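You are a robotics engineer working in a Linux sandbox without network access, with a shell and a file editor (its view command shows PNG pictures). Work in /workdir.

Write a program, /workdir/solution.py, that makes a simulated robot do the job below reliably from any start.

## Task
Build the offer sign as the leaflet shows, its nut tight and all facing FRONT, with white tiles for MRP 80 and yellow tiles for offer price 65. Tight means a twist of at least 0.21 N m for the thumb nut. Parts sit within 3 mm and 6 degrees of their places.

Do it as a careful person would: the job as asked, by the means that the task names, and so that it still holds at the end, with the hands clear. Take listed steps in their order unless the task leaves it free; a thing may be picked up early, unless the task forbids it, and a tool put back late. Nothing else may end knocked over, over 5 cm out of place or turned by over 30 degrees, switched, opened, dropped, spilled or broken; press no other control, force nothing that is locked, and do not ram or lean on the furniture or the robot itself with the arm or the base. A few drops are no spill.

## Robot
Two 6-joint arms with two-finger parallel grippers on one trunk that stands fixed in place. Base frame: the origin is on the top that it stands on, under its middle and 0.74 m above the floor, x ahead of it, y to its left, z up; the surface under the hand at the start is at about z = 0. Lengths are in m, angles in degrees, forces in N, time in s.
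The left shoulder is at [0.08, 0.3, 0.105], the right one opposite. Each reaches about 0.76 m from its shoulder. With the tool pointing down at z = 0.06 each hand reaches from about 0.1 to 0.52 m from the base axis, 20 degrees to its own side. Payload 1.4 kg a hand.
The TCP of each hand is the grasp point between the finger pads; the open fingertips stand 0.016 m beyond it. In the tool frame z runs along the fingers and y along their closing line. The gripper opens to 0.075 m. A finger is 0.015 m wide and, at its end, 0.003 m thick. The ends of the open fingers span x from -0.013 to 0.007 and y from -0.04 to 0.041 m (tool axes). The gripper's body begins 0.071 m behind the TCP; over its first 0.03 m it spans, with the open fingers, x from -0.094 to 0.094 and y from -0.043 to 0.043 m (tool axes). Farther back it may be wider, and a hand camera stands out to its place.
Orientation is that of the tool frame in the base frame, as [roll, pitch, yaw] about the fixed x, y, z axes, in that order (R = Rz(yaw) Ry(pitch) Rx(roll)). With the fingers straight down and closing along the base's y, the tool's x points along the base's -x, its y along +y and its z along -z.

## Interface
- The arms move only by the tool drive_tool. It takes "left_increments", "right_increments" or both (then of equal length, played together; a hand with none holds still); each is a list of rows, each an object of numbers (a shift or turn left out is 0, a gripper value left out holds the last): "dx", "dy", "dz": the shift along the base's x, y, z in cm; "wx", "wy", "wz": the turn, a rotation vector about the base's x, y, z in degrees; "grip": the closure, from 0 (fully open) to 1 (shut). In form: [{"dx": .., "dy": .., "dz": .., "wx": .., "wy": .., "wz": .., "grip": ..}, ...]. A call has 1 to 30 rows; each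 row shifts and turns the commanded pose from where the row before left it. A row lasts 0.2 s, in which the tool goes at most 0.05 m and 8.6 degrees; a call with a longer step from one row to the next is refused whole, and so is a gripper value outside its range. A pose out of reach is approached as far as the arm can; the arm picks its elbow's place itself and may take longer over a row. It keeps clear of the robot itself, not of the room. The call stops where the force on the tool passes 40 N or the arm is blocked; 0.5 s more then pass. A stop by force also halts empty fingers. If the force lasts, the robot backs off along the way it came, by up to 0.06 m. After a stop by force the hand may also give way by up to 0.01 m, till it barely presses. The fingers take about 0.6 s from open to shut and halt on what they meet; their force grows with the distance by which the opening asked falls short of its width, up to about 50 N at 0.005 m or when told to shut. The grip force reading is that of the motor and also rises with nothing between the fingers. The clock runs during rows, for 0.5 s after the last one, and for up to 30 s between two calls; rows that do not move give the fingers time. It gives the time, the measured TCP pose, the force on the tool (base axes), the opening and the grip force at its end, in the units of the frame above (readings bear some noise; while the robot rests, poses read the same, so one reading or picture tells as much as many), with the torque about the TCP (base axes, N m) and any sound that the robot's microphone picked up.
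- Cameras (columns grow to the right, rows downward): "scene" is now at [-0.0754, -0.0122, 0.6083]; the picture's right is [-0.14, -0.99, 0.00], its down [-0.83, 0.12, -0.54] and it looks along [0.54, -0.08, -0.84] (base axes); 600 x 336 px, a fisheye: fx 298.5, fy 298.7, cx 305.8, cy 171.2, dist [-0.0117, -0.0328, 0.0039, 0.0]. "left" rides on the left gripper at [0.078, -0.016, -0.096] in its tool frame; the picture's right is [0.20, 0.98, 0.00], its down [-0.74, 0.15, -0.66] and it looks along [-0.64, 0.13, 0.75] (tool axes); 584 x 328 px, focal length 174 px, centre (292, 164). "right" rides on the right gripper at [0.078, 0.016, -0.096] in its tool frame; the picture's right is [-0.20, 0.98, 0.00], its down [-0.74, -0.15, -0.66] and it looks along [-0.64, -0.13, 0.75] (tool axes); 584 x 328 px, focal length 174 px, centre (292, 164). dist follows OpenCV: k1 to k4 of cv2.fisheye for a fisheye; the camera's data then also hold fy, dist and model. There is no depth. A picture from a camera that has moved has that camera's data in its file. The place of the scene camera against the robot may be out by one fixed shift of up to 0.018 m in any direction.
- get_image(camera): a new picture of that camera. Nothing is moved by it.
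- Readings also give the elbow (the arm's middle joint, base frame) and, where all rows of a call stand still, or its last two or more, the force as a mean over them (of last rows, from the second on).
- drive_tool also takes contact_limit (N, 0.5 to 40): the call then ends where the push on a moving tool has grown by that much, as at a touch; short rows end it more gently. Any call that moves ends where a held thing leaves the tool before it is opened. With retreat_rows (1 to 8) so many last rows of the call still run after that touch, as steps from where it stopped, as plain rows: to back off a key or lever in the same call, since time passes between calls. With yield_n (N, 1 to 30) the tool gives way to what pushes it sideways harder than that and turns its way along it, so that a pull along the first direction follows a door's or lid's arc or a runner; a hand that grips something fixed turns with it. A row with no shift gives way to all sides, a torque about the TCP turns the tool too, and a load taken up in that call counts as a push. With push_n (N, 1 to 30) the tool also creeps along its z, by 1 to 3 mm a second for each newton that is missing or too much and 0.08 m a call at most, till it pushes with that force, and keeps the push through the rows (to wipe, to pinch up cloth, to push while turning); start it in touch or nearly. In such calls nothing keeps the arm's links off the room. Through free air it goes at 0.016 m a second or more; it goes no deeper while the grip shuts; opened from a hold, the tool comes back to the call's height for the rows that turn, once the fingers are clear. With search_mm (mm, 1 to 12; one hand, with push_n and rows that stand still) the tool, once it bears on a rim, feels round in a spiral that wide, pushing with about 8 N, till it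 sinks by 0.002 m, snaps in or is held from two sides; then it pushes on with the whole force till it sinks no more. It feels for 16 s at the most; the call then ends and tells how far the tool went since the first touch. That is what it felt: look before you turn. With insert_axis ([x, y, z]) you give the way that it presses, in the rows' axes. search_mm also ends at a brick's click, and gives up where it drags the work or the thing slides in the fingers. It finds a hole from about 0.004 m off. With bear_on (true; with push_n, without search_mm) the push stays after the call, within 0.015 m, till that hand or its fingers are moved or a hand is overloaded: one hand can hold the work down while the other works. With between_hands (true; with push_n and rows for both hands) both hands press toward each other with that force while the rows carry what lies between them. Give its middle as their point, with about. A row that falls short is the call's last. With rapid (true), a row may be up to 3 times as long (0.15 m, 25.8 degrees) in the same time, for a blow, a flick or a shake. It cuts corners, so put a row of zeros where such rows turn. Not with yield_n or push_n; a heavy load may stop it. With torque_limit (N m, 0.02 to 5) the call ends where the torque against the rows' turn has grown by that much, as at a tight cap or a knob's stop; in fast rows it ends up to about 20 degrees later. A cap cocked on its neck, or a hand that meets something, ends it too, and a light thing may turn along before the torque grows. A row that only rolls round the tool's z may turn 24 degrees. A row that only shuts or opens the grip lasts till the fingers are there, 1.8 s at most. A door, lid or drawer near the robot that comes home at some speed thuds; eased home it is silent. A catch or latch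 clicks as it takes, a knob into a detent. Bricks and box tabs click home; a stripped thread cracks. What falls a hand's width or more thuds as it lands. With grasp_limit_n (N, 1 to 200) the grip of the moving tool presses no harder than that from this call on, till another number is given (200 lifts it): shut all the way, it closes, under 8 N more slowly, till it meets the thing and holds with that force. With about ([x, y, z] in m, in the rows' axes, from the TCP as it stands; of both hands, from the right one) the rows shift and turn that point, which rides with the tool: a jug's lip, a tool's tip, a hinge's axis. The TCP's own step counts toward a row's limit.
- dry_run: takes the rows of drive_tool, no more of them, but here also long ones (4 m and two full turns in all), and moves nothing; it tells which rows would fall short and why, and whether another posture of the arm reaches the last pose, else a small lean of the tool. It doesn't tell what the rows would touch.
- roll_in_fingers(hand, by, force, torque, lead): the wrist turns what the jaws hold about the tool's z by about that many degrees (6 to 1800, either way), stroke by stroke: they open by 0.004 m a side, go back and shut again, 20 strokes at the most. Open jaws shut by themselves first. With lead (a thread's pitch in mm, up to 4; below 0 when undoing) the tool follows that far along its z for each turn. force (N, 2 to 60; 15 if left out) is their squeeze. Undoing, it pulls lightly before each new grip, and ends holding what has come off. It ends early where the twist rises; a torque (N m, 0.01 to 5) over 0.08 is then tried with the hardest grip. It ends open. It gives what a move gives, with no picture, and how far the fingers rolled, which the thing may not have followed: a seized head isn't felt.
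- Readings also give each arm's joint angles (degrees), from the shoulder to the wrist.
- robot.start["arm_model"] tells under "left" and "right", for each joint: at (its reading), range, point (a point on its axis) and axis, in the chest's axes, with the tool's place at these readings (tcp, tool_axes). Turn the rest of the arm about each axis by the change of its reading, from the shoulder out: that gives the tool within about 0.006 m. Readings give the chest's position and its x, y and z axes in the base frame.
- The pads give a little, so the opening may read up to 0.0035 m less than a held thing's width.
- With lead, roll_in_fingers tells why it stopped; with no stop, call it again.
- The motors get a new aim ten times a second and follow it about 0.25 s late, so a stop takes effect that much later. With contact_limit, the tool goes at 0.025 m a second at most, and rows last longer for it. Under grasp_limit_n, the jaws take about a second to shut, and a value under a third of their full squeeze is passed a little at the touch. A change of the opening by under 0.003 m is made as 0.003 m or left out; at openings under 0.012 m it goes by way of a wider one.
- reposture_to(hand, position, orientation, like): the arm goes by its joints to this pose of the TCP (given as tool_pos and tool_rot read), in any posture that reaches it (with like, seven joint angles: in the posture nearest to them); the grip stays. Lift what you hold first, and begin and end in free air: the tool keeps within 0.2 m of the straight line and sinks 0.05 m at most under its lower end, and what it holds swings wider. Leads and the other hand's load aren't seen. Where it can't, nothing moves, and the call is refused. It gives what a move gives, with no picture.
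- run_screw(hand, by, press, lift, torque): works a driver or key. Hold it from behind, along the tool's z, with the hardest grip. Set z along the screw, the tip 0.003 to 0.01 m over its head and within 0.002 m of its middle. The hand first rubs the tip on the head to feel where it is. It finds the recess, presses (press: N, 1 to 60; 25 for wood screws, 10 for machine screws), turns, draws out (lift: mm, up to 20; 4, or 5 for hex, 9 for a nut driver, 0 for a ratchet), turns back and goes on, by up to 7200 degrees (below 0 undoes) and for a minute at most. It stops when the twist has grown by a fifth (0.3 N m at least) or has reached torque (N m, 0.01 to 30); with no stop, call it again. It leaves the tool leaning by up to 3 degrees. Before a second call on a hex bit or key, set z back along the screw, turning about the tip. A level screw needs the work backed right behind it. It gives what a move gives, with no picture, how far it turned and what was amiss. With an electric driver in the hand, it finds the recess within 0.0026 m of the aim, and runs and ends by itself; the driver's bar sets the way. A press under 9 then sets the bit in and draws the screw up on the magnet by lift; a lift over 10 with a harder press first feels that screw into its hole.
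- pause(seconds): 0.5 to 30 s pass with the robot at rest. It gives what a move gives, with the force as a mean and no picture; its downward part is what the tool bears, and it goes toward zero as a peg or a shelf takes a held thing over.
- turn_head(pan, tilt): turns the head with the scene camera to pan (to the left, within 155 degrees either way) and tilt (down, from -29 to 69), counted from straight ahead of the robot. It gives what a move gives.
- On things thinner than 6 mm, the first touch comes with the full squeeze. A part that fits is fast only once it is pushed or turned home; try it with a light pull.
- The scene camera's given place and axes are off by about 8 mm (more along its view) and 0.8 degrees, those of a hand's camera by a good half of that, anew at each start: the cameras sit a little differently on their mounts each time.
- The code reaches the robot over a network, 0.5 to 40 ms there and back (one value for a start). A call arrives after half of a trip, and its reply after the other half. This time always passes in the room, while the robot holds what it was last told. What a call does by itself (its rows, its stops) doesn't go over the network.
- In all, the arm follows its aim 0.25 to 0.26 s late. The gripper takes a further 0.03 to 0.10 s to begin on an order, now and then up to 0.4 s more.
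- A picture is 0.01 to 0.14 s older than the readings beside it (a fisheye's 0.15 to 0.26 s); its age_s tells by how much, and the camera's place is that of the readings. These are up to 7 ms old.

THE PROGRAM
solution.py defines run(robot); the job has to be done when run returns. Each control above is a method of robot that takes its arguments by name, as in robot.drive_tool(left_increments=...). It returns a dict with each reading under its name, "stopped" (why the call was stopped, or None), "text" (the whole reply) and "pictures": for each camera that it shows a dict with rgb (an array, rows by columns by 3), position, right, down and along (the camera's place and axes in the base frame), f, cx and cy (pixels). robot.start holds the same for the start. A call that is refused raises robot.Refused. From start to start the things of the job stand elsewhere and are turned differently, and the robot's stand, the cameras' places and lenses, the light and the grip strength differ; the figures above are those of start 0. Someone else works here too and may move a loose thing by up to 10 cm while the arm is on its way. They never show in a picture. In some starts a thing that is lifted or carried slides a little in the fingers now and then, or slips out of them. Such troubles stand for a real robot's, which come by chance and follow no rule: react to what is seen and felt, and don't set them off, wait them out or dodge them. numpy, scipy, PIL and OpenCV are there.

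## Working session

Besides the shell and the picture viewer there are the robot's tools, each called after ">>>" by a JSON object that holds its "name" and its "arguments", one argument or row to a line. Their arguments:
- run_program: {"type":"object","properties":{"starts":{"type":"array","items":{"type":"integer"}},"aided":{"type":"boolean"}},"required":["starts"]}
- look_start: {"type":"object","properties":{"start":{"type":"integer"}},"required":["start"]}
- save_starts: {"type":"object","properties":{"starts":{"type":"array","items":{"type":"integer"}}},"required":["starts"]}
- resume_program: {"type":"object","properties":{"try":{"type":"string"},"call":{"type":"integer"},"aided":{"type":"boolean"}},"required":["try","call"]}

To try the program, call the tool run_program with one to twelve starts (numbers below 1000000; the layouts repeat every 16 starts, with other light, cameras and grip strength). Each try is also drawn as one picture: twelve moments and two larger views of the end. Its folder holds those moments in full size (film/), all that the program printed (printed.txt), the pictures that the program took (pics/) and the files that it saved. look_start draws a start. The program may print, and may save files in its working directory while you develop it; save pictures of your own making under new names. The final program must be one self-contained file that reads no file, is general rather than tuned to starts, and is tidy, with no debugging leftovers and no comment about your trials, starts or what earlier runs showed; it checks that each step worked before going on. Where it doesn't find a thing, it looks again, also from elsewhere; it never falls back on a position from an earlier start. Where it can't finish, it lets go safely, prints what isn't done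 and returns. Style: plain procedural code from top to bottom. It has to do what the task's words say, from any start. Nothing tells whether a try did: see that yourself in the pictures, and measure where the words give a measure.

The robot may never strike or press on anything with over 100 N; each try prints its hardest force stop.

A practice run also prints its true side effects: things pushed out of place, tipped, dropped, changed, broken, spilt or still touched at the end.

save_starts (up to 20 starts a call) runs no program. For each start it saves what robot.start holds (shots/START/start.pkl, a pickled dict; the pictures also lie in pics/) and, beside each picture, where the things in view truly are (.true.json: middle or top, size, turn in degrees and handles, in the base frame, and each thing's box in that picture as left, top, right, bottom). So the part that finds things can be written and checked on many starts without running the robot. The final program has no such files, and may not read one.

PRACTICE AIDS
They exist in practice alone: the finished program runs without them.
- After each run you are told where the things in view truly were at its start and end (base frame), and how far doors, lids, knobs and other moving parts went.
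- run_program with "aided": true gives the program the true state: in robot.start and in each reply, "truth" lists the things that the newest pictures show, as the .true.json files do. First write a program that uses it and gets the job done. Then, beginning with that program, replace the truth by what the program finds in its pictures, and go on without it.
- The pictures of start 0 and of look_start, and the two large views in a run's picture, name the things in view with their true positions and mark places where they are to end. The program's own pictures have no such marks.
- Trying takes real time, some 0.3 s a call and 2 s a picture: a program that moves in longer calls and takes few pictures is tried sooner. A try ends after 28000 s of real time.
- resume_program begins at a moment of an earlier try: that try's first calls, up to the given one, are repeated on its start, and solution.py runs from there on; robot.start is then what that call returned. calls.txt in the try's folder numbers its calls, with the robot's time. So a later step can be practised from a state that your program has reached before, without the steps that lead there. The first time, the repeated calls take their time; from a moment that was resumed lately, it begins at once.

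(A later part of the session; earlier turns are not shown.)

```bash
cd /workdir; cat src/i_move.py src/j_plan.py; cat dev/vw.py
```

```text
from h_find import *
# ---------------------------------------------------------------- driving the arms
# The joints stick till the command leads them by STICTION, so each command is given that lead.

ROW_SHIFT, ROW_TURN = 0.04, 7.5 * DEG


def take_reading(s, reading):
    s.reading = reading
    for hand, arm in s.arms.items():
        q = backward(hand, read_pose(reading, hand))
        if np.abs(q - arm.q).max() > 0.08 * DEG:
            allow_for_move(s, hand, np.abs(q - arm.q).max())
            arm.slack = np.clip(arm.slack + (q - arm.q) / (0.2 * DEG), -1, 1)
        arm.q, arm.width = q, reading[hand + "_width"]


def rows_through(hand, aims, pace=1.0):
    """Rows for drive_tool that lead through the joint angles, each within a row's limits."""
    rows = []
    for a, b in zip(aims, aims[1:]):
        poses = forward(hand, np.linspace(a, b, 9))
        far = np.linalg.norm(np.diff(poses[:, :3, 3], axis=0), axis=1).max() / ROW_SHIFT
        turned = Rotation.from_matrix(poses[1:, :3, :3] @ inverse(poses[:-1, :3, :3])).magnitude().max() / ROW_TURN
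        poses = forward(hand, np.linspace(a, b, int(8 * max(far, turned, np.abs(b - a).max() / 8 / ROW_TURN) / pace) + 2))
        shifts = 100 * np.diff(poses[:, :3, 3], axis=0)
        turns = Rotation.from_matrix(poses[1:, :3, :3] @ inverse(poses[:-1, :3, :3])).as_rotvec(degrees=True)
        rows += [dict(zip(("dx", "dy", "dz", "wx", "wy", "wz"), row)) for row in np.c_[shifts, turns].tolist()]
    return rows


def drive(s, hand, aims, pace=1.0, rest=1, retries=2, **options):
    """Commands the joint angles one after the other. Where the wrist meets its end, it goes on from there."""
    arm, load = s.arms[hand], held_by(s, hand)
    aims = np.array([arm.aim] + [np.clip(aim, JOINT_LOW - 0.5 * DEG, JOINT_HIGH + 0.5 * DEG) for aim in aims])
    rows = rows_through(hand, aims, pace) + [{} for _ in range(rest)]
    for first in range(0, len(rows), 30):
        take_reading(s, s.robot.drive_tool(**{hand + "_increments": rows[first:first + 30]}, **options))
        trouble = s.reading["stopped"] or ("out of reach" in s.reading["text"] and "out of reach")
        if s.reading["stopped"]:
            for each in s.arms.values():
                each.aim = each.q.copy()
        elif trouble:
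            arm.aim = arm.q + arm.sticks.mean(0)
        if load and arm.width < 0.003:
            forget(s, load)
            raise Setback(f"the {load} slipped out")
        if "joint 4 at its end" in s.reading["text"] and arm.q[3] > 0 and retries and not s.reading["stopped"]:
            arm.aim[3] = JOINT_HIGH[3] + 1.5 * DEG
            gaps = np.linalg.norm(aims - arm.q, axis=1)
            leg = np.argmin(gaps[:-1] + gaps[1:] - np.linalg.norm(np.diff(aims, axis=0), axis=1))
            return drive(s, hand, aims[leg + 1:], pace, rest, retries - 1, **options)
        if trouble:
            raise Setback(f"the {hand} arm stopped: {trouble}")
    arm.aim = aims[-1]


def set_opening(s, hand, opening, **options):
    take_reading(s, s.robot.drive_tool(**{hand + "_increments": [{"grip": float(1 - opening / OPEN)}]}, **options))


def relax(s, hand):
    """Takes the command back to where the arm is, so that it no longer presses on anything."""
    arm = s.arms[hand]
    drive(s, hand, [arm.q + arm.sticks.mean(0)], pace=0.3)


def with_lead(arm, path):
    """Commands that bring the sticking joints along the path."""
    if np.isnan(path).any():
        raise Setback("a pose is out of reach")
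    aims, at, lead = [], arm.q, arm.aim - arm.q
    for q in path:
        moves = np.abs(q - at) > 0.1 * DEG
        lead = np.where(moves, np.where(q > at, arm.sticks[1], arm.sticks[0]), lead)
        at = np.where(moves, q, at)
        aims.append(at + lead)
    return aims


def adjust_sticks(arm, change):
    """Corrects the leads that the joints need either way, as far as their friction can account for."""
    low, high = arm.sticks + change
    middle = np.clip((low + high) / 2, -1.3 * STICTION, 1.3 * STICTION)
    arm.sticks = middle + np.outer((-1, 1), np.clip((high - low) / 2, 0.5 * STICTION, 1.4 * STICTION))


JOINT_SETS = np.array(list(np.ndindex(*[2] * 6)), bool)[1:]


def settle(s, hand, goal, point, tolerance, tries=10):
    """Brings a frame that rides on the tool to the goal, within a tolerance for each of its six freedoms.

    No joint can be set finer than about a tenth of a degree, so each try moves as few of them as it can.
    """
    arm, extra = s.arms[hand], np.zeros(6)
    for attempt in range(tries + 1):
        error = to_twist(inverse(pose_of(s, hand) @ point) @ goal) / tolerance
        if np.abs(error).max() < 1 or attempt == tries:
            return np.abs(error).max()
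        slope = adjoint(inverse(point)) @ joint_twists(hand, arm.q) / tolerance[:, None]
        options = []
        for joints in JOINT_SETS:
            part, step = slope[:, joints], np.zeros(6)
            step[joints] = np.linalg.solve(part.T @ part + np.eye(joints.sum()) / (4 * DEG) ** 2, part.T @ error)
            step = np.clip(arm.q + step, JOINT_LOW, JOINT_HIGH + 0.3 * DEG) - arm.q
            scatter = (slope ** 2) @ (joints * (0.12 * DEG) ** 2)
            options.append((((error - slope @ step) ** 2 + scatter).sum() + 0.02 * joints.sum(), step))
        step = min(options, key=lambda option: option[0])[1]
        before, way = arm.q, (step > 0).astype(int)
        lead = np.where(step != 0, arm.sticks[way, range(6)] + extra * (extra * step > 0), arm.sticks.mean(0))
        drive(s, hand, [arm.q + step + lead], rest=2)
        moved = (arm.q - before) * np.sign(step) > 0.13 * DEG
        surprise = moved * np.clip(arm.aim - arm.q - arm.sticks[way, range(6)], -0.6 * DEG, 0.6 * DEG)
        adjust_sticks(arm, surprise * np.where(np.arange(2)[:, None] == way, 0.55, 0.15))
        extra = np.where(moved, 0, extra * (extra * step > 0) + 0.12 * DEG * np.sign(step))


def follow(s, hand, path, **options):
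    drive(s, hand, with_lead(s.arms[hand], path), **options)


def pin_command(s, hand):
    """Stops and long runs of rows leave it unsure where the command lies; a move on the spot sets it anew."""
    aim = np.clip(s.arms[hand].q, JOINT_LOW, JOINT_HIGH)
    pose = forward(hand, aim)
    angles = Rotation.from_matrix(pose[:3, :3]).as_euler("xyz", degrees=True)
    with suppress(s.robot.Refused):
        take_reading(s, s.robot.reposture_to(hand=hand, position=pose[:3, 3].tolist(), orientation=angles.tolist(),
                                             like=s.reading[hand + "_joint angles"]))
        s.arms[hand].aim = aim


def follow_freely(s, hand, path, **options):
    """A move through free air; where the joints come to rest also tells what lead they need."""
    arm = s.arms[hand]
    pin_command(s, hand)
    last = path[-1] - ([arm.q] + list(path))[-2]
    follow(s, hand, path, rest=2, **options)
    surprise = (np.abs(last) > DEG) * (arm.aim - arm.q - arm.sticks[1 * (last > 0), range(6)])
    adjust_sticks(arm, 0.5 * np.clip(surprise, -DEG, DEG))
from i_move import *
# ---------------------------------------------------------------- room to move

AMPLE = 0.04  # a clearance beyond this counts for nothing more
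ARM_BERTH = 0.025  # extra room that one arm leaves the other
PARKED = {hand: np.array([30 * SIDE[hand], -10, 80, 65, 0, 0]) * DEG for hand in HANDS}


def skin(solids, spacing):
    """Points spread over the surfaces of the solids."""
    points = []
    for body in solids:
        for a, b, c in body.corners[ConvexHull(body.corners).simplices]:
            count = int(3 * max(np.linalg.norm(b - a), np.linalg.norm(c - a), np.linalg.norm(c - b)) / spacing) + 1
            u, v = np.tril_indices(count + 1)
            points.append(a + np.outer(count - u, b - a) / count + np.outer(v, c - a) / count)
    corners = [body.corners for body in solids]
    points, kept = np.vstack(corners + points), []
    while len(points):
        kept.append(points[0])
        points = points[np.linalg.norm(points - points[0], axis=1) > 0.75 * spacing]
    return np.array(kept)


FINGER_SKIN = np.vstack([FINGER_TIP, skin(FINGERS[1].solids, 0.012)])
HAND_SKINS = {hand: skin([BODY] + CAMERA_SOLIDS[hand], 0.016) for hand in HANDS}
LINK_SKINS = [skin(solids, spacing) for solids, spacing in zip(LINK_SOLIDS, (0.05, 0.045, 0.028, 0.03))]
LINK_SKINS[0] = LINK_SKINS[0][LINK_SKINS[0][:, 2] > 0.05]  # the shoulder itself can't give way
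PART_SKINS = {kind: skin(part.solids, 0.014) for kind, part in MODELS.items()}


def skin_of(s, name):
    return apply(pose_of(s, name), PART_SKINS[s.things[name].kind])


def clearance(s, bodies, points, table=True):
    """Distance of each point from the bodies, the clutter and, unless it is left out, the table top."""
    flat = points.reshape(-1, 3)
    room = np.minimum(flat[:, 2], AMPLE) if table else np.full(len(flat), AMPLE)
    if s.clutter is not None:
        cells = (flat - np.r_[GRID[0, 0], 0]) / (2 * CELL)
        room = np.minimum(room, ndimage.map_coordinates(s.clutter, cells.T, order=1, mode="nearest"))
    x, y, z = np.ascontiguousarray(flat.T)
    for name, pose, solids in bodies:
        corners, berth = apply(pose, np.vstack([body.corners for body in solids])), ARM_BERTH * name.startswith(HANDS)
        low, high = corners.min(0) - AMPLE - berth, corners.max(0) + AMPLE + berth
        near = np.flatnonzero((z < high[2]) & (z > low[2]) & (y < high[1]) & (y > low[1]) & (x < high[0]) & (x > low[0]))
        if len(near):
            room[near] = np.minimum(room[near], -depth_in(solids, apply(inverse(pose), flat[near])) - berth)
    return room.reshape(points.shape[:-1])


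def obstacles(s, hands, without=()):
    """All bodies but these hands' own, what they hold, and the parts named."""
    skipped = list(without) + [name for hand in hands for name in riders_of(s, hand)]
    return [body for body in all_bodies(s) if not body[0].startswith(tuple(hands)) and body[0] not in skipped]


def arm_room(s, hand, q, width, bodies, load=None, leeway=0.0):
    """Least clearance of the arm and its load at each row of motor angles; the fingertips' counts for `leeway` more."""
    arm = s.arms[hand]
    poses = base_error(hand, arm.errors) @ np.array(links(hand, np.nan_to_num(q + joint_errors(hand, arm, q))))
    finger = FINGER_SKIN + [0, width / 2, 0]
    points = np.vstack([finger, finger * [1, -1, 1], HAND_SKINS[hand]])
    grip = apply(poses[4], points)
    room = (clearance(s, bodies, grip) + leeway * ramp(points[:, 2], -0.015, 0.005)).min(-1)
    limbs = np.concatenate([apply(pose, link) for pose, link in zip(poses, LINK_SKINS)], -2)
    room = np.minimum(room, clearance(s, [body for body in bodies if body[0] not in ("base", "unknown")], limbs).min(-1))
    if load is not None:
        load = apply(poses[4], load)
        room = np.minimum(room, clearance(s, bodies, load).min(-1))
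        grip = np.concatenate([grip, load], -2)
    own = -depth_in(LINK_SOLIDS[0], apply(inverse(poses[0]), grip)).max(-1) + 0.005
    outward = apply(turn(2, -np.nan_to_num(q[..., 0])) @ inverse(BASE[hand]) @ poses[3], np.zeros(3))[..., 0]
    return np.where((joint_room(q) < -0.2 * DEG) | (outward < 0.05), -1, np.minimum(room, own))


def load_of(s, hand):
    """Points on all that the hand carries, in the tool's frame, or None."""
    points = [apply(relative(s, name, hand)[0], PART_SKINS[s.things[name].kind]) for name in riders_of(s, hand)]
    return np.vstack(points) if points else None


def within_reach(s, hand, poses, pivot=np.zeros(3)):
    """Motor angles for tool poses; where the wrist can't bend far enough, the tool leans about the pivot instead."""
    q = motor_angles(s, hand, poses)
    for _ in range(4):
        excess = np.nan_to_num(np.maximum(q[..., 3] - JOINT_HIGH[3] + 0.1 * DEG, 0))
        centre = shift(*np.moveaxis(apply(poses, pivot), -1, 0)) @ turn(2, np.nan_to_num(q[..., 0]))
        poses = centre @ turn(1, -0.7 * excess) @ inverse(centre) @ poses
        q = motor_angles(s, hand, poses)
    return q


def leg_is_clear(s, hand, a, b, trip):
    """Whether the straight way between two sets of angles is clear; near the trip's ends less room will do."""
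    q = np.linspace(a, b, int(np.abs(b - a).max() / (2.5 * DEG)) + 2)
    needed = np.min([0.7 * room + 0.03 * trip.berth * np.abs(q - end).max(1) / DEG for end, room in trip.ends], 0)
    needed = np.minimum(needed, trip.berth)
    return all((arm_room(s, hand, q[k::3], s.arms[hand].width, trip.bodies, trip.load) > needed[k::3]).all()
               for k in range(min(3, len(q))))


def waypoints(s, hand, start, goal, trip):
    """Clear postures to pass through: first those straight above the ends, then random ones along the way."""
    above = within_reach(s, hand, raised(true_pose(s, hand, start), np.array([0.04, 0.09])))
    above = np.vstack([above, within_reach(s, hand, raised(true_pose(s, hand, goal), np.array([0.04, 0.09])))])
    mix, size = s.random.uniform(-0.1, 1.1, (400, 1)).clip(0, 1), s.random.uniform(0.1, 1.5, (400, 1))
    vias = start + mix * (goal - start) + size * s.random.normal([0, -25, -25, 0, 0, 0], [8, 8, 12, 14, 8, 15], (400, 6)) * DEG
    vias = np.clip(vias, JOINT_LOW + 2 * DEG, JOINT_HIGH - 2 * DEG)
    vias = vias[np.argsort(np.linalg.norm(vias - start, axis=1) + np.linalg.norm(vias - goal, axis=1))]
    vias = vias[arm_room(s, hand, vias, s.arms[hand].width, trip.bodies, trip.load) > trip.berth + 0.002]
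    return list(above[joint_room(above) > -0.2 * DEG]) + list(vias[::max(1, len(vias) // 50)])


def route(s, hand, goal, trip):
    """Motor angles that lead to the goal within the trip's berth, by way of up to two postures; None if there are none."""
    start, outs, ins = s.arms[hand].q, [], []
    if leg_is_clear(s, hand, start, goal, trip):
        return [goal]
    for via in waypoints(s, hand, start, goal, trip):
        leaves, arrives = (leg_is_clear(s, hand, end, via, trip) for end in (start, goal))
        if leaves and arrives:
            return [via, via, goal]
        pairs = [(via, other) for other in ins[:2] + ins[2:][-2:]] * leaves
        pairs += [(other, via) for other in outs[:2] + outs[2:][-2:]] * arrives
        for first, second in pairs:
            if leg_is_clear(s, hand, first, second, trip):
                return [first, first, second, second, goal]
        outs, ins = outs + [via] * leaves, ins + [via] * arrives
    return None


def try_travel(s, hand, goal, pace=1.0):
    """Goes to the motor angles by the widest way, the slower the narrower it is; tells whether there is one."""
    ends, trip = np.array([s.arms[hand].q, goal]), SimpleNamespace(bodies=obstacles(s, [hand]), load=load_of(s, hand))
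    rooms = arm_room(s, hand, ends, s.arms[hand].width, trip.bodies, trip.load)
    trip.ends = list(zip(ends, np.minimum(rooms, rooms / 0.7) - 0.001))
    for trip.berth in (0.02, 0.014, 0.011, 0.009, 0.007) if rooms[1] > -0.005 else ():
        path = route(s, hand, goal, trip)
        if path is not None:
            follow_freely(s, hand, path, pace=np.clip(min(trip.berth, rooms[1]) / 0.02, 0.4, pace))
            return True
    return False


def travel(s, hand, goal, pace=1.0):
    if not try_travel(s, hand, goal, pace):
        raise Setback(f"the {hand} arm finds no clear way")


def line_to(s, hand, goal, pivot=np.zeros(3), **options):
    """Takes the tool along a straight line to the goal."""
    start = pose_of(s, hand)
    twist = to_twist(inverse(start) @ goal)
    count = int(max(np.linalg.norm(twist[:3]) / 0.008, np.linalg.norm(twist[3:]) / (4 * DEG))) + 1
    poses = np.array([start @ from_twist(twist * k / count) for k in range(1, count + 1)])
    follow(s, hand, within_reach(s, hand, poses, pivot), **options)


def park(s, *hands):
    for hand in hands:
        if np.abs(s.arms[hand].q - PARKED[hand]).max() > 4 * DEG:
            travel(s, hand, PARKED[hand])


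def viewpoints(s, hand, spots, weigh, keep_clear=()):
    """Worth and motor angles of postures in which the hand's camera sees the spots; `weigh` rates the lines of sight."""
    def angles(low, high):
        return s.random.uniform(low, high, 14000) * DEG

    arm, mount, middle = s.arms[hand], s.things[hand + " camera"].pose, spots.mean(0)
    azimuth = np.arctan2(*(middle - BASE[hand][:3, 3])[1::-1])
    eyes = (turn(2, azimuth + angles(-60, 60)) @ turn(1, angles(-75, 25)) @ turn(0, angles(-40, 40))
            @ turn(2, angles(-110, 110)) @ DOWN @ mount)
    sight = (eyes @ turn(0, angles(-5, 28)) @ turn(1, angles(-45, 45)))[:, :3, 2]
    distance = s.random.uniform(0.11, 0.4, len(eyes))
    eyes[:, :3, 3] = middle - distance[:, None] * sight
    q, seen = motor_angles(s, hand, eyes @ inverse(mount)), apply(inverse(eyes), spots)
    worth = weigh(sight) * (joint_room(q) > 4 * DEG) * (np.abs(q[:, 4]) < 42 * DEG) / (distance + 0.08)
    q, eyes, seen, worth = (values[worth > 0] for values in (q, eyes, seen, worth))
    shows = (np.abs(seen[..., 0]) < 1.4 * seen[..., 2]) & (np.abs(seen[..., 1]) < 0.85 * seen[..., 2])
    for pose, solids in [(np.eye(4), [BODY])] + [(finger_offset(s, hand, side), FINGERS[side].solids) for side in FINGERS]:
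        shows &= ~hides(solids, (inverse(pose) @ mount)[:3, 3], apply(inverse(pose) @ mount, seen), 3 * MM)
    bodies, views = obstacles(s, [hand]), []
    for _, pose, solids in bodies:
        if depth_in(solids, apply(inverse(pose), middle)) > -0.25:
            shows &= ~hides(solids, (inverse(pose) @ eyes)[:, None, :3, 3], apply(inverse(pose), spots), -1 * MM)
    worth *= shows.mean(1) ** 2 / (1 + 0.06 * np.linalg.norm(q - arm.q, axis=1))
    ranked = np.argsort(-worth)[:(worth > 0).sum()]
    while len(ranked) and len(views) < 6:
        batch, ranked = ranked[:100], ranked[100:]
        clear = batch[arm_room(s, hand, q[batch], arm.width, bodies + list(keep_clear)) > 0.028]
        views += [(worth[k], hand, q[k]) for k in clear]
    return views


def go_to_view(s, hands, spots, weigh, keep_clear=()):
    """Brings the camera of one of the hands to where it sees the spots best; gives that hand, or None."""
    views = [view for hand in hands for view in viewpoints(s, hand, spots, weigh, keep_clear)]
    return next((hand for _, hand, goal in sorted(views, key=lambda view: -view[0])[:5] if try_travel(s, hand, goal)), None)
from util import *
note=lambda *a:None
ims=[]
for spec in sys.argv[1].split('+'):
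    run,ns=spec.split(':'); L={it['n']:it for it in load(run)}
    for n in map(int,ns.split(',')):
        while L[n]['name']!='get_image': n+=1
        it=L[n]; s=state(it); c,p=picture(it); pic=SimpleNamespace(rgb=p['rgb']); fits={}
        if c+' camera' in s.things and len(sys.argv)<3:
            pic=prepare(s,c,p)
            if c in HANDS and s.arms[c].width>0.03 and not held_by(s,c): fit_fingers(s,pic,c)
            fits=fit_picture(s,pic); print(n,c,fitline(fits))
        im=overlay(pic,fits,2); cv2.putText(im,f'{run} {n}',(5,25),0,.8,(255,0,255),2); ims.append(im)
if len(ims)>1:
    W=876 if len(ims)<=4 else 584; cols=2 if len(ims)<=4 else 3
    ims=[cv2.resize(im,(W,W*328//584),interpolation=cv2.INTER_AREA) for im in ims]
    ims+=[0*ims[0]]*(-len(ims)%cols); ims=[np.vstack([np.hstack(ims[k:k+cols]) for k in range(0,len(ims),cols)])]
cv2.imwrite('/workdir/v/a.png',ims[0][...,::-1])
```

```bash
cd /workdir/dev; python vw.py 32/50:182,186+27/10:56,58
```

```text
182 scene foot:1.00 rail:1.00 rack:0.96 stan:0.94 head:0.80 nut:1.00 t0:1.00 t1:0.86 t2:0.68 t3:0.93 t4:0.76 t5:0.86
186 right stan:0.95 head:0.95 nut:0.83 colu:0.29!
56 scene foot:0.84 rail:0.99 rack:0.96 stan:0.78 head:0.82 nut:1.00 t0:0.93 t1:0.68 t2:0.73 t3:0.80 t4:0.59 t5:0.99
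58 right foot:0.40! rail:1.00 rack:0.04! t0:1.00 t1:0.89 t2:0.86 t3:0.91 t4:0.89 t5:0.93
```

View /workdir/v/a.png

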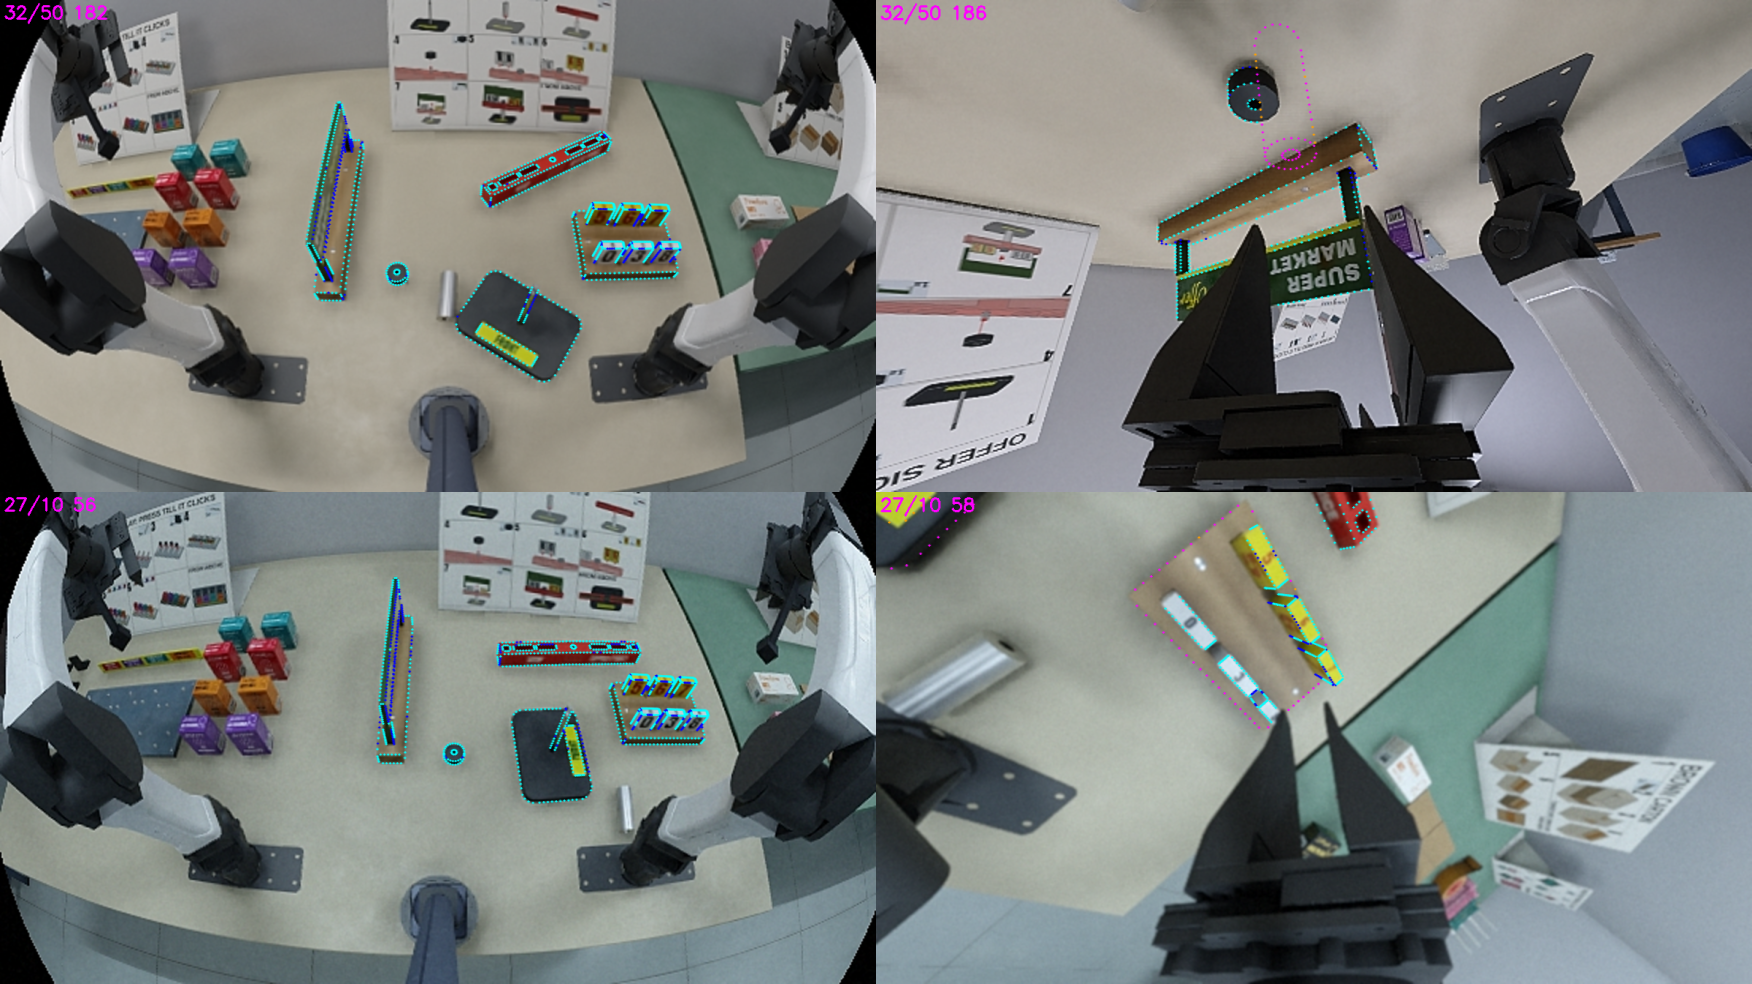

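```bash
cd /workdir; cat src/e_pic.py; grep -n "def on_table" -A4 src/a_math.py; grep -n "def raised" -A6 src/a_math.py; grep -n "def yaw_of" -A3 src/a_math.py; grep -n "ON_TABLE\|on_table\|ROUND\|last_seen\|origin" src/*.py | cut -c1-170; cat build.py
```

```text
from d_hand import *
# ---------------------------------------------------------------- pictures

EDGE_BIAS = 0.2  # pixels by which blur moves an edge toward its darker side


def project(pic, points):
    """Pixels of points given in the camera's frame."""
    x, y, z = np.moveaxis(points, -1, 0)
    if pic.dist is None:
        scale = 1 / np.maximum(z, MM)
    else:
        radius = np.hypot(x, y) + 1e-12
        angle = np.arctan2(radius, z)
        scale = angle * np.polyval(pic.dist, angle ** 2) / radius
    return np.stack([x * scale, y * scale], -1) * pic.focal + pic.centre


def sight_lines(pic, pixels):
    """Directions, in the camera's frame, in which the pixels look."""
    flat = (pixels - pic.centre) / pic.focal
    if pic.dist is None:
        return np.concatenate([flat, np.ones_like(flat[..., :1])], -1)
    angle = radius = np.linalg.norm(flat, axis=-1, keepdims=True) + 1e-12
    for _ in range(8):
        angle = radius / np.polyval(pic.dist, angle ** 2)
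    return np.concatenate([flat * np.sin(angle) / radius, np.cos(angle)], -1)


def sample(image, pixels):
    pixels = pixels.astype(np.float32)
    return cv2.remap(image, pixels[..., 0], pixels[..., 1], cv2.INTER_LINEAR, borderMode=cv2.BORDER_REPLICATE)


def in_frame(pic, points, margin=3):
    pixels = project(pic, points)
    return (points[..., 2] > 0.02) & (pixels > margin).all(-1) & (pixels < pic.size - 1 - margin).all(-1)


def table_colour(pic, eye):
    """Colour of the bare table top, or None where too little of it shows."""
    rows, columns = np.mgrid[2:pic.size[1]:5, 2:pic.size[0]:5]
    lines = sight_lines(pic, np.stack([columns, rows], -1)) @ eye[:3, :3].T
    spots = eye[:3, 3] - lines * eye[2, 3] / np.minimum(lines[..., 2:], -0.001)
    colours = pic.rgb[rows, columns]
    bright = colours.max(-1)
    bare = (np.abs(spots[..., :2] - [0.26, 0]) < [0.26, 0.42]).all(-1) & (bright > 80) & (colours.min(-1) > 0.68 * bright)
    return np.median(colours[bare], 0) if bare.sum() > 150 else None


def material_maps(colours):
    """Likeness to each material of colours that are given relative to the table top's."""
    r, g, b = np.moveaxis(colours, -1, 0)
    top = colours.max(-1)
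    r_g, g_b, r_b = (r - g) / (top + 0.06), (g - b) / (top + 0.06), (r - b) / (top + 0.06)
    maps = np.ones(top.shape + (8,), np.float32)
    maps[..., RED] = ramp(r_g, 0.22, 0.42) * ramp(g_b, 0.17, 0.08)
    maps[..., YELLOW] = ramp(np.minimum(r_b, g_b), 0.35, 0.55) * ramp(r_g, 0.2, 0.1) * ramp(top, 0.25, 0.4)
    maps[..., GREEN] = ramp(-r_g, 0.03, 0.11) * ramp(g_b, 0.05, 0.15) * ramp(top, 0.85, 0.65)
    maps[..., WOOD] = ramp(r_b, 0.12, 0.25) * ramp(r_g, 0.05, 0.12) * ramp(r_g, 0.45, 0.35) * ramp(g_b, 0.03, 0.08)
    maps[..., DARK] = ramp(top, 0.72, 0.48) * ramp((np.maximum(r, g) - b) / (top + 0.35), 0.15, 0.07)
    maps[..., GREY] = ramp(np.maximum(r_b - 0.2, g_b), 0.02, -0.08) * ramp(top, 0.12, 0.25)
    maps[..., PALE] = maps[..., GREY] * ramp(top, 0.45, 0.7)
    return maps


def facing_edges(part, eye):
    """The part's edges that face an eye in its frame: point, tangent, material on the left and on the right, facing.

    The right material is -1 on the part's outline, where something else lies behind the edge.
    The facing tells how squarely the eye sees the face beside the edge.
    """
    edges = part.edges
    view = eye - edges[:, :3]
    view /= np.linalg.norm(view, axis=1, keepdims=True)
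    left, right = (edges[:, 6:9] * view).sum(1), (edges[:, 9:12] * view).sum(1)
    left_seen, right_seen, rim = left > 0.02, right > 0.02, edges[:, 13] == HOLE
    crease = (np.minimum(left, right) > 0.1) & (part.creases | (edges[:, 12] != edges[:, 13]))
    keep = np.where(rim, left > 0.15, (left_seen != right_seen) | crease)
    rows = [np.c_[edges[:, :3], edges[:, 3:6] * np.where(left_seen, 1, -1)[:, None],
                  np.where(left_seen, edges[:, 12], edges[:, 13]), np.where(crease | rim, edges[:, 13], -1),
                  np.maximum(left, right)][keep]]
    distance = np.hypot(eye[0], eye[1])
    for radius, low, high, material, count in part.rods:
        for side in (-1, 1) if distance > 1.2 * radius else ():
            angle = np.arctan2(eye[1], eye[0]) + side * np.arccos(radius / distance)
            rows += [[radius * np.cos(angle), radius * np.sin(angle), z, 0, 0, side, material, -1, 1]
                     for z in np.linspace(low, high, count + 2)[1:-1]]
    return np.vstack(rows)


def hides(solids, eye, points, grow):
    """Which of the points the solids hide from the eye, all in one frame; eyes and points broadcast."""
    hidden = False
    for planes in (body.planes for body in solids):
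        rate = (points - eye) @ planes[:, :3].T + 1e-12
        crossing = (grow - planes[:, 3] - eye @ planes[:, :3].T) / rate
        enter, leave = np.where(rate < 0, crossing, 0).max(-1), np.where(rate > 0, crossing, 1).min(-1)
        hidden = hidden | (np.maximum(enter, 0) < np.minimum(leave, 1))
    return hidden


def find_edges(pic, edges, spread):
    """Looks along each edge sample's normal for the step that suits its materials: offset and trust."""
    reach = int(5 * max(0.8, spread.max())) + 5
    steps = np.arange(-reach, reach + 1) * 0.5
    at = edges.pixel[:, None] + steps[:, None] * edges.normal[:, None]
    along = edges.normal[:, None, ::-1] * [1, -1]
    colours = sum(sample(pic.rgb, at + k * along) for k in (-1, 0, 1)) / 3
    maps = np.concatenate([sample(pic.maps[..., :4], at), sample(pic.maps[..., 4:], at)], -1)
    each = np.arange(len(at))
    left, right = maps[each, :, edges.left], maps[each, :, np.minimum(edges.right, METAL)]
    change = colours[:, 6:-4] - colours[:, 4:-6]
    strength = np.linalg.norm(change, axis=2)
    beyond = np.select(
        [edges.right[:, None] == HOLE, edges.right[:, None] >= 0, edges.left[:, None] >= GREY],
        [change[..., 0] < 0, np.maximum(right[:, 9:-1], right[:, 8:-2]), 1.0],
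        1 - 0.85 * np.minimum(left[:, 9:-1], left[:, 8:-2]))
    trust = np.maximum(left[:, 1:-9], left[:, 2:-8]) * beyond * strength / (strength + 14)
    trust[:, 1:-1] *= (strength[:, 1:-1] >= strength[:, :-2]) & (strength[:, 1:-1] > strength[:, 2:])
    trust[:, [0, -1]] = 0
    strongest = cv2.dilate(strength, np.ones((1, 9), np.uint8)) + 1e-6
    rank = trust * (strength / strongest) ** 2 * np.exp(-0.5 * (steps[5:-5] / spread[:, None]) ** 2)
    best = np.clip(rank.argmax(1), 1, rank.shape[1] - 2)
    a, b, c = (strength[each, best + k] for k in (-1, 0, 1))
    offset = steps[5:-5][best] + 0.25 * np.clip((a - c) / np.minimum(a - 2 * b + c, -1e-6), -1, 1)
    offset += EDGE_BIAS * np.sign(change[each, best].sum(1))
    return offset, trust[each, best] * (rank[each, best] > 0.01)

77:def on_table(pose):
78-    return shift(*pose[:2, 3], 0) @ turn(2, yaw_of(pose))
79-
80-
81-def wrap(angle):
44:def raised(pose, height):
45-    return shift(0, 0, height) @ pose
46-
47-
48-def inverse(pose):
49-    return np.linalg.inv(pose)
50-
73:def yaw_of(pose):
74-    return np.arctan2(pose[..., 1, 0], pose[..., 0, 0])
75-
76-
src/a_math.py:77:def on_table(pose):
src/f_filter.py:30:                        last_seen={}, lookalikes=[], site=None, origin=None, rail_checked=False, nut_snug=False)
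src/f_filter.py:67:    s.last_seen[name] = pose_of(s, name)
src/h_find.py:7:LOOSE, ROUND = ("foot", "rail", "nut", "column"), ("nut", "column")
src/h_find.py:8:ON_TABLE = spread_of(6, 6, 0.1, 0.05, 0.05, 3)
src/h_find.py:48:    half = 10 if name in ROUND else 56
src/h_find.py:50:    yaws = [0] if name in ROUND else np.arange(0, 360 if name == "foot" else 180, 5) * DEG
src/h_find.py:57:    while len(poses) < (8 if name in ROUND else 3) and best.max() > 3:
src/h_find.py:78:    spread, best, best_score = ON_TABLE * np.r_[np.ones(5), name not in ROUND], None, LEAST_LIKENESS.get(name, 0.5)
src/h_find.py:95:    pose = on_table(pose_of(s, pic.camera) @ fit.view)
src/h_find.py:96:    enter(s, name, "table", pose, spread_of(60, 60, 0.1, 0.05, 0.05, 20 * (name not in ROUND)))
src/h_find.py:118:    if name in ROUND:
src/k_seek.py:26:    return fit is not None and (fit.share < (0.5 if name in ROUND else 0.7) or name == "rail" and fit.lengthwise < 0.4)
src/k_seek.py:44:        fit = None if name in s.things else find(s, pic, name, s.last_seen.get(name))
src/k_seek.py:73:        near = s.last_seen.get(name, shift(0.2, 0, 0))[:3, 3]
src/k_seek.py:114:    for name in ROUND:
src/l_hold.py:141:    s.origin = s.things[name].parent, s.things[name].pose
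src/l_hold.py:182:    let_go(s, name, "table", on_table(pose_of(s, name)), spread_of(3, 3, 0.1, 0.05, 0.05, 2 * (name not in ROUND)))
src/m_site.py:28:    room = clearance(s, obstacles(s, HANDS, PARTS[:2] + list(ROUND)), apply(path, PART_SKINS["foot"][::2]), table=False).min(-1)
src/m_site.py:198:    let_go(s, "foot", "table", on_table(pose_of(s, "foot")), spread_of(4, 4, 0.1, 0.05, 0.05, 8))
src/n_build.py:154:    let_go(s, name, parent, seat, spread_of(0.5, 0.5, 2, 2.5 if parent == "rail" else 1, 0.7, 1.5 * (name not in ROUND)))
import sys,glob,re
# usage: build.py [extra dev files...]   concatenates src modules (+ dev files) into solution.py
def strip(t): return re.sub(r'^from (?:[a-z]_\w+|util|hook) import \*\n','',t,flags=re.M)
parts=[strip(open(f).read()).strip('\n') for f in sorted(glob.glob('/workdir/src/[a-z]_*.py'))+sys.argv[1:]]
open('/workdir/solution.py','w').write('\n\n\n'.join(parts)+'\n')
```

```bash
cd /workdir; cat src/m_site.py
```

```text
from l_hold import *
# ---------------------------------------------------------------- where to build
# The arms reach over the rod only in a narrow ring, and only with the rail pointing roughly their way.

STROKE = 75 * DEG  # the nut is turned from this far to one side to as far to the other
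FINGERTIP_RISE = 0.006  # over the nut's underside, while it is turned
NEAR_YAW = 4 * DEG


def level_path(start, end):
    move, angle = (end - start)[:2, 3], wrap(yaw_of(end) - yaw_of(start))
    t = np.linspace(0, 1, int(max(np.linalg.norm(move) / 0.02, abs(angle) / (10 * DEG))) + 2)
    return shift(t * move[0], t * move[1], 0) @ start @ turn(2, t * angle)


def turned_like(pose, other):
    return shift(*np.moveaxis(pose[..., :3, 3], -1, 0)) @ turn(2, yaw_of(other))


def in_the_way(s, path, berth=0.012):
    skins = {name: skin_of(s, name) for name in LOOSE[1:] if parent_of(s, name) == "table"}
    return [name for name, points in skins.items()
            if depth_in(MODELS["foot"].solids[:1], apply(inverse(path), points * [1, 1, 0] + 0.01 * Z)).max() > -berth]


def keeps_clear(s, path):
    """Whether the foot, along this path, keeps off all that isn't to be moved."""
    room = clearance(s, obstacles(s, HANDS, PARTS[:2] + list(ROUND)), apply(path, PART_SKINS["foot"][::2]), table=False).min(-1)
    return room.min() > min(0.012, room[0] - 0.002)


def as_built(s, site, steps):
    """A copy of the estimate with the foot at the site and the steps done."""
    things = {name: SimpleNamespace(**vars(thing)) for name, thing in s.things.items()}
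    things["foot"].pose = site
    for name, parent, seat in steps:
        things[name].parent, things[name].pose = parent, seat
    return SimpleNamespace(**{**vars(s), "things": things})


def screwing_hand(site):
    return min(HANDS, key=lambda hand: np.linalg.norm((site - BASE[hand])[:2, 3]))


def screwing_poses(nut, angles):
    """Tool poses round the nut, at these angles from the arm's own plane."""
    outward = (nut - BASE[screwing_hand(nut)])[:2, 3]
    return shift(*nut[:3, 3] + (FINGERTIP_RISE + 0.016) * Z) @ turn(2, np.arctan2(outward[1], outward[0]) + angles) @ DOWN


def screwing_margin(s, site):
    hand, strokes = screwing_hand(site), screwing_poses(raised(site, THREAD_START), np.linspace(-STROKE, STROKE, 7))
    margin = joint_margin(motor_angles(s, hand, strokes)).min()
    if margin <= 0:
        return margin
    q = within_reach(s, hand, raised(strokes, np.array([[0], [0.04]])))
    return min(margin, arm_room(s, hand, q, HOLDS["nut"].opening, obstacles(s, HANDS, LOOSE)).min() / 0.015 - 0.4)


def carry_cost(carry):
    return 4 * (1 - carry.margin) ** 2 + 0.2 * (carry.margin - carry.worth) if carry else np.inf


def building_cost(s, site, steps, blocking, budget):
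    """What speaks against building at the site: tight margins and extra moves; infinite beyond the budget."""
    t, total = as_built(s, site, steps), 0.0
    for name, parent, seat in reversed(steps):
        goal, cost = station(t, parent, seat), np.inf
        least = max(1 - np.sqrt(max(budget - total, 0) / 4), 0.1)
        if name not in blocking:
            t.things[name] = s.things[name]
            cost = carry_cost(best_carry(t, name, station_of(t, name), goal, least))
        if name in LOOSE and cost > 0.8:
            cost = min(cost, carry_cost(best_carry(t, name, goal, goal, least)) + 0.6 * (name not in blocking))
        total += cost
        if total == np.inf:
            break
        if name in blocking:
            del t.things[name]
    return total


def choose_site(s, steps):
    """The pose of the foot at which the whole sign is built with least trouble."""
    start, count = pose_of(s, "foot"), 1200
    former = start if s.site is None else s.site
    bases = np.array([BASE[hand] for hand in HANDS])[s.random.integers(2, size=count)]
    sites = bases @ turn(2, s.random.uniform(-1.9, 1.9, count)) @ shift(s.random.uniform(0.18, 0.3, count), 0, -bases[:, 2, 3])
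    sites = np.concatenate([[start, former, turned_like(former, start)], turned_like(sites[:250], start),
                            sites[250:] @ turn(2, s.random.uniform(-np.pi, np.pi, count - 250))])
    sign = as_built(s, np.eye(4), steps)
    points = np.vstack([apply(pose_of(sign, name), PART_SKINS[name][::3]) for name in ("foot", "rail", "header")])
    rooms, options = clearance(s, obstacles(s, [], LOOSE), apply(sites, points), table=False).min(-1), []
    for k in np.flatnonzero(rooms > np.r_[0.005, 0.012, 0.012, np.full(count, 0.018)]):
        path, margin = level_path(start, sites[k]), screwing_margin(s, sites[k])
        if margin > 0 and keeps_clear(s, path):
            angle = abs(wrap(yaw_of(sites[k]) - yaw_of(start)))
            blocking = in_the_way(s, path, 0.012 + 0.015 * (angle > DEG)) if k else []
            effort = (0.4 + 2 * np.linalg.norm((sites[k] - start)[:2, 3])) * (k > 0) + (0.4 + 0.5 * angle) * (angle > DEG)
            options.append((effort + 0.6 * len(blocking) + 3 * (1 - margin) ** 2, k, blocking))
    best, best_cost = None, 14.0
    for effort, k, blocking in sorted(options):
        cost = effort + building_cost(s, sites[k], steps, blocking, best_cost - effort - 1) if effort + 1.3 < best_cost else np.inf
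        if cost < best_cost:
            best, best_cost = sites[k], cost
            note("site", k, best, effort, cost, blocking)
    if best is None:
        raise Setback("there is no place to build the sign")
    return best


# ---------------------------------------------------------------- moving the foot
# It is too heavy to carry. It is slid by its rod, and turned by a push near one end of a long edge.

FOOT_LIFT = 13.5  # newtons of the foot's weight that the hand takes while it slides
STIFFNESS = np.array([80, 80, 80, 10, 10, 10])  # of the joints, N m a radian
PUSH_X, PIVOT_X, EDGE_Y = 0.053, 0.07, 0.0546  # pushed at PUSH_X, the foot turns about a point on the other side
PUSH_GAP = 0.008


def push_table(end, edge):
    """Poses of the shut fingers just off that end of that long edge of the foot."""
    finger, holds, dislikes = FINGER_SKIN + [0, 0.002, 0], [], []
    points = np.vstack([finger, finger * [1, -1, 1], HAND_SKINS["left"], HAND_SKINS["right"]])
    for yaw in np.arange(24) * 15 * DEG:
        for lean in np.array([-24, -12, 0, 12, 24]) * DEG:
            hold = turn(2, yaw) @ turn(1, lean) @ DOWN
            hand = apply(hold, points)
            hand, hold = hand + (0.004 - hand[:, 2].min()) * Z, raised(hold, 0.004 - hand[:, 2].min())
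            first = hand[np.argmin(edge * hand[:, 1] + 10 * np.maximum(hand[:, 2] - FOOT_TOP, 0))]
            move = np.array([end * PUSH_X, edge * (EDGE_Y + PUSH_GAP), first[2]]) - first
            if np.linalg.norm((hand + move)[:, :2], axis=1).min() > 0.03:
                holds.append([shift(*move) @ hold])
                dislikes.append(0.5 * abs(lean))
    return SimpleNamespace(width=0.004, opening=0.004, holds=np.array(holds), dislike=np.array(dislikes),
                           hover=np.full(len(holds), 0.05))


PUSH_HOLDS = {(end, edge): push_table(end, edge) for end in (-1, 1) for edge in (-1, 1)}


def force_lead(hand, q, force):
    """By how much the joints' command has to lead them for the tool to exert the force."""
    return force @ forward(hand, q)[:3, :3] @ joint_twists(hand, q)[:3] / STIFFNESS


def pressing_aim(s, hand, pose, force):
    arm, q = s.arms[hand], motor_angles(s, hand, pose)
    if np.isnan(q).any():
        raise Setback("a pose is out of reach")
    lead = arm.sticks.mean(0) + np.diff(arm.sticks, axis=0)[0] / 2 * np.clip((q - arm.q) / (0.5 * DEG), -1, 1)
    return q + lead + force_lead(hand, q, force)


def ease_off(s, hand):
    arm = s.arms[hand]
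    drive(s, hand, [arm.aim + share * (arm.q + arm.sticks.mean(0) - arm.aim) for share in (0.25, 0.5, 0.75)], pace=0.25)


def best_drag(s, name, kind, path, force=np.zeros(3)):
    """The hand and the hold with most margin all along the path; None if there is none.

    The force, in the part's frame, is what the hand will have to exert.
    """
    bodies, options = obstacles(s, HANDS, [name] + riders_of(s, name)), []
    for hand in HANDS:
        q = motor_angles(s, hand, path[:, None] @ kind.holds[:, 0])
        margins = joint_margin(q).min(0)
        dislike = kind.dislike + np.nan_to_num(np.abs(q[..., 4:]) @ [0.3, 0.06]).max(0)
        dislike = dislike + np.linalg.norm((path - BASE[hand])[:, :2, 3], axis=1).max() * 2
        rows = np.argsort(dislike - margins)[:30]
        rooms = [clear_margin(s, hand, name, station(s, "table", pose), kind, (rows, 0), bodies)
                 for pose in path[[0, len(path) // 2, -1]]]
        for row, margin in zip(rows, np.minimum(margins[rows], np.min(rooms, 0))):
            lead = force_lead(hand, q[-1, row], path[-1, :3, :3] @ force)
            if margin > 0.3 and joint_room(q[-1, row] + lead) > 0:
                worth = margin - dislike[row] - 1.5 * np.abs(lead).max() + s.random.uniform(0, 0.1)
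                options.append(SimpleNamespace(worth=worth, hand=hand, kind=kind, path=path, force=force,
                                               hold=kind.holds[row, 0], hover=kind.hover[row]))
    return max(options, key=lambda drag: drag.worth, default=None)


def take_for_drag(s, name, goal):
    """Grips a part that is to be moved level toward the goal; gives the hand and how far this one hold will do."""
    path = level_path(pose_of(s, name), goal)
    while (drag := best_drag(s, name, DRAG_HOLDS[name], path)) is None:
        if len(path) < 4:
            raise Setback(f"no hand can shift the {name}")
        path = path[:len(path) * 2 // 3]
    note("SLIDE", drag.hand, drag.hold @ DOWN, path[-1])
    approach(s, name, drag.hand, drag.hold, drag.hover, drag.kind.opening)
    grasp(s, name, drag.hand)
    hand_over(s, name, drag.hand)
    return drag.hand, path[-1]


def let_go_of_foot(s):
    let_go(s, "foot", "table", on_table(pose_of(s, "foot")), spread_of(4, 4, 0.1, 0.05, 0.05, 8))


def slide_foot(s, goal):
    """Takes most of the foot's weight by its rod and slides it toward the goal."""
    hand, end = take_for_drag(s, "foot", goal)
    hold, lag, path = relative(s, hand, "foot")[0], np.zeros(3), level_path(pose_of(s, "foot"), end)
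    drive(s, hand, [pressing_aim(s, hand, path[0] @ hold, share * FOOT_LIFT * Z) for share in (0.3, 0.6, 0.8, 1)], pace=0.25)
    for k in [*range(1, len(path) - 1), -1, -1, -1, -1]:
        drive(s, hand, [pressing_aim(s, hand, shift(*lag) @ path[k] @ hold, FOOT_LIFT * Z)], pace=0.25)
        lag += 0.5 * (path[k] - pose_of(s, "foot"))[:3, 3] * [1, 1, 0]
        note("slid", hand, s, k, inverse(path[k]) @ pose_of(s, "foot"), lag * 1e3)
        if np.linalg.norm(lag) > 0.03 or k < 0 and not differs(pose_of(s, "foot"), end, 0.004, 2 * DEG):
            break
    ease_off(s, hand)
    let_go_of_foot(s)
    look(s, hand)
    note("foot", "foot", s, inverse(end) @ pose_of(s, "foot"))


def best_push(s, angle):
    """The push that turns the foot by the angle, or part of it, with least in its way; None if there is none."""
    start, options = pose_of(s, "foot"), []
    for step in {np.clip(angle, -most, most) for most in (40 * DEG, 22 * DEG)}:
        for edge in (-1, 1):
            end = -edge * int(np.sign(angle))
            pivot = shift(-end * PIVOT_X, 0, 0)
            path = start @ pivot @ turn(2, np.linspace(0, step, 9)) @ inverse(pivot)
            if keeps_clear(s, path):
                blocking = in_the_way(s, path, 0.02)
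                t = SimpleNamespace(**{**vars(s), "things": {k: v for k, v in s.things.items() if k not in blocking}})
                push = best_drag(t, "foot", PUSH_HOLDS[end, edge], path, -12.0 * edge * Y)
                if push is not None:
                    push.worth += 3 * abs(step) - 2 * len(blocking) - 10 * np.linalg.norm((path[-1] - s.site)[:2, 3])
                    options.append((push, blocking))
    return max(options, key=lambda option: option[0].worth, default=(None, []))


def push_foot(s, push):
    """Leads the shut fingers along the arc of the pushed edge, pressing harder till the foot follows."""
    hand, inward, force = push.hand, push.force / np.linalg.norm(push.force), 0.0
    note("PUSH", hand, push.hold @ DOWN, inverse(push.path[0]) @ push.path[-1])
    approach(s, "foot", hand, push.hold, push.hover, push.kind.opening)
    path = pose_of(s, "foot") @ inverse(push.path[0]) @ push.path
    tools, done = path @ shift(*(PUSH_GAP + 0.002) * inward) @ push.hold, 0
    stride = np.linalg.norm((tools[1] - tools[0])[:3, 3])
    for _ in range(25):
        k = min(done + int(0.008 / stride) + 1, len(path) - 1)
        normal = path[k, :3, :3] @ inward
        try:
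            drive(s, hand, [pressing_aim(s, hand, tools[k], force * normal)], pace=0.25, rest=2)
        except Setback:
            break
        behind = (tools - pose_of(s, hand))[:, :3, 3] @ normal
        done, force = np.abs(behind).argmin(), force + min(200 * behind[k], 2.5)
        note("pushed", hand, s, k, done, force, (tools[k] - pose_of(s, hand))[:3, 3] * 1e3)
        if behind[-1] < 0.0015 or force > 20:
            break
    ease_off(s, hand)
    enter(s, "foot", "table", path[done], spread_of(8, 8, 0.1, 0.05, 0.05, 6))
    line_to(s, hand, raised(shift(*-0.008 * normal) @ pose_of(s, hand), 0.004), pace=0.5)
    line_to(s, hand, raised(pose_of(s, hand), 0.05), pace=0.6, rest=2)
    look(s, hand)
    note("foot", "foot", s, inverse(path[-1]) @ pose_of(s, "foot"))


def turning_spot(s):
    """The spot near the site with most room all round for turning the foot."""
    spots = shift(*np.mgrid[0.2:0.36:0.02, -0.26:0.27:0.02].reshape(2, -1), 0)
    circle = apply(turn(2, np.arange(24) * 15 * DEG), [0.15, 0, 0.01])
    room = clearance(s, obstacles(s, HANDS, LOOSE), apply(spots, circle), table=False).min(-1)
    return spots[np.argmax(room - 0.03 * np.linalg.norm((spots - s.site)[:, :2, 3], axis=1))]


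def clear_path(s, steps, blocking, path):
    """Sets the blocking parts aside, off this path of the foot and off its way on to the site."""
    yard = [("yard", pose, [cylinder(0.09, 0, 0.02)]) for pose in [*path, *level_path(path[-1], s.site)]]
    for k, (name, parent, seat) in enumerate(steps):
        if name in blocking:
            later = as_built(s, s.site, steps[:k])
            set_aside(s, name, later, station(later, parent, seat), yard)
            locate(s, *LOOSE)


def place_foot(s, steps):
    """Chooses where to build and brings the foot there, a push or a slide at a time."""
    s.site = choose_site(s, steps)
    for _ in range(20):
        if foot_is_placed(s):
            return
        foot = pose_of(s, "foot")
        angle = wrap(yaw_of(s.site) - yaw_of(foot))
        push, blocking = best_push(s, angle) if abs(angle) > NEAR_YAW else (None, [])
        path = level_path(foot, turned_like(turning_spot(s) if abs(angle) > NEAR_YAW else s.site, foot))
        if push is None and not (differs(foot, path[-1], 0.008, 1) and keeps_clear(s, path)):
            break
        if push is None:
            blocking = in_the_way(s, path)
        if blocking:
            clear_path(s, steps, blocking, push.path if push else path)
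        elif push:
            push_foot(s, push)
        else:
            slide_foot(s, path[-1])
        locate(s, *LOOSE)
        if not blocking and not differs(pose_of(s, "foot"), s.site, 1, 3 * NEAR_YAW):
            s.site = choose_site(s, steps)
    raise Setback("the foot stays short of its place")


def foot_is_placed(s):
    return s.site is not None and not differs(pose_of(s, "foot"), s.site, 0.008, NEAR_YAW)
```

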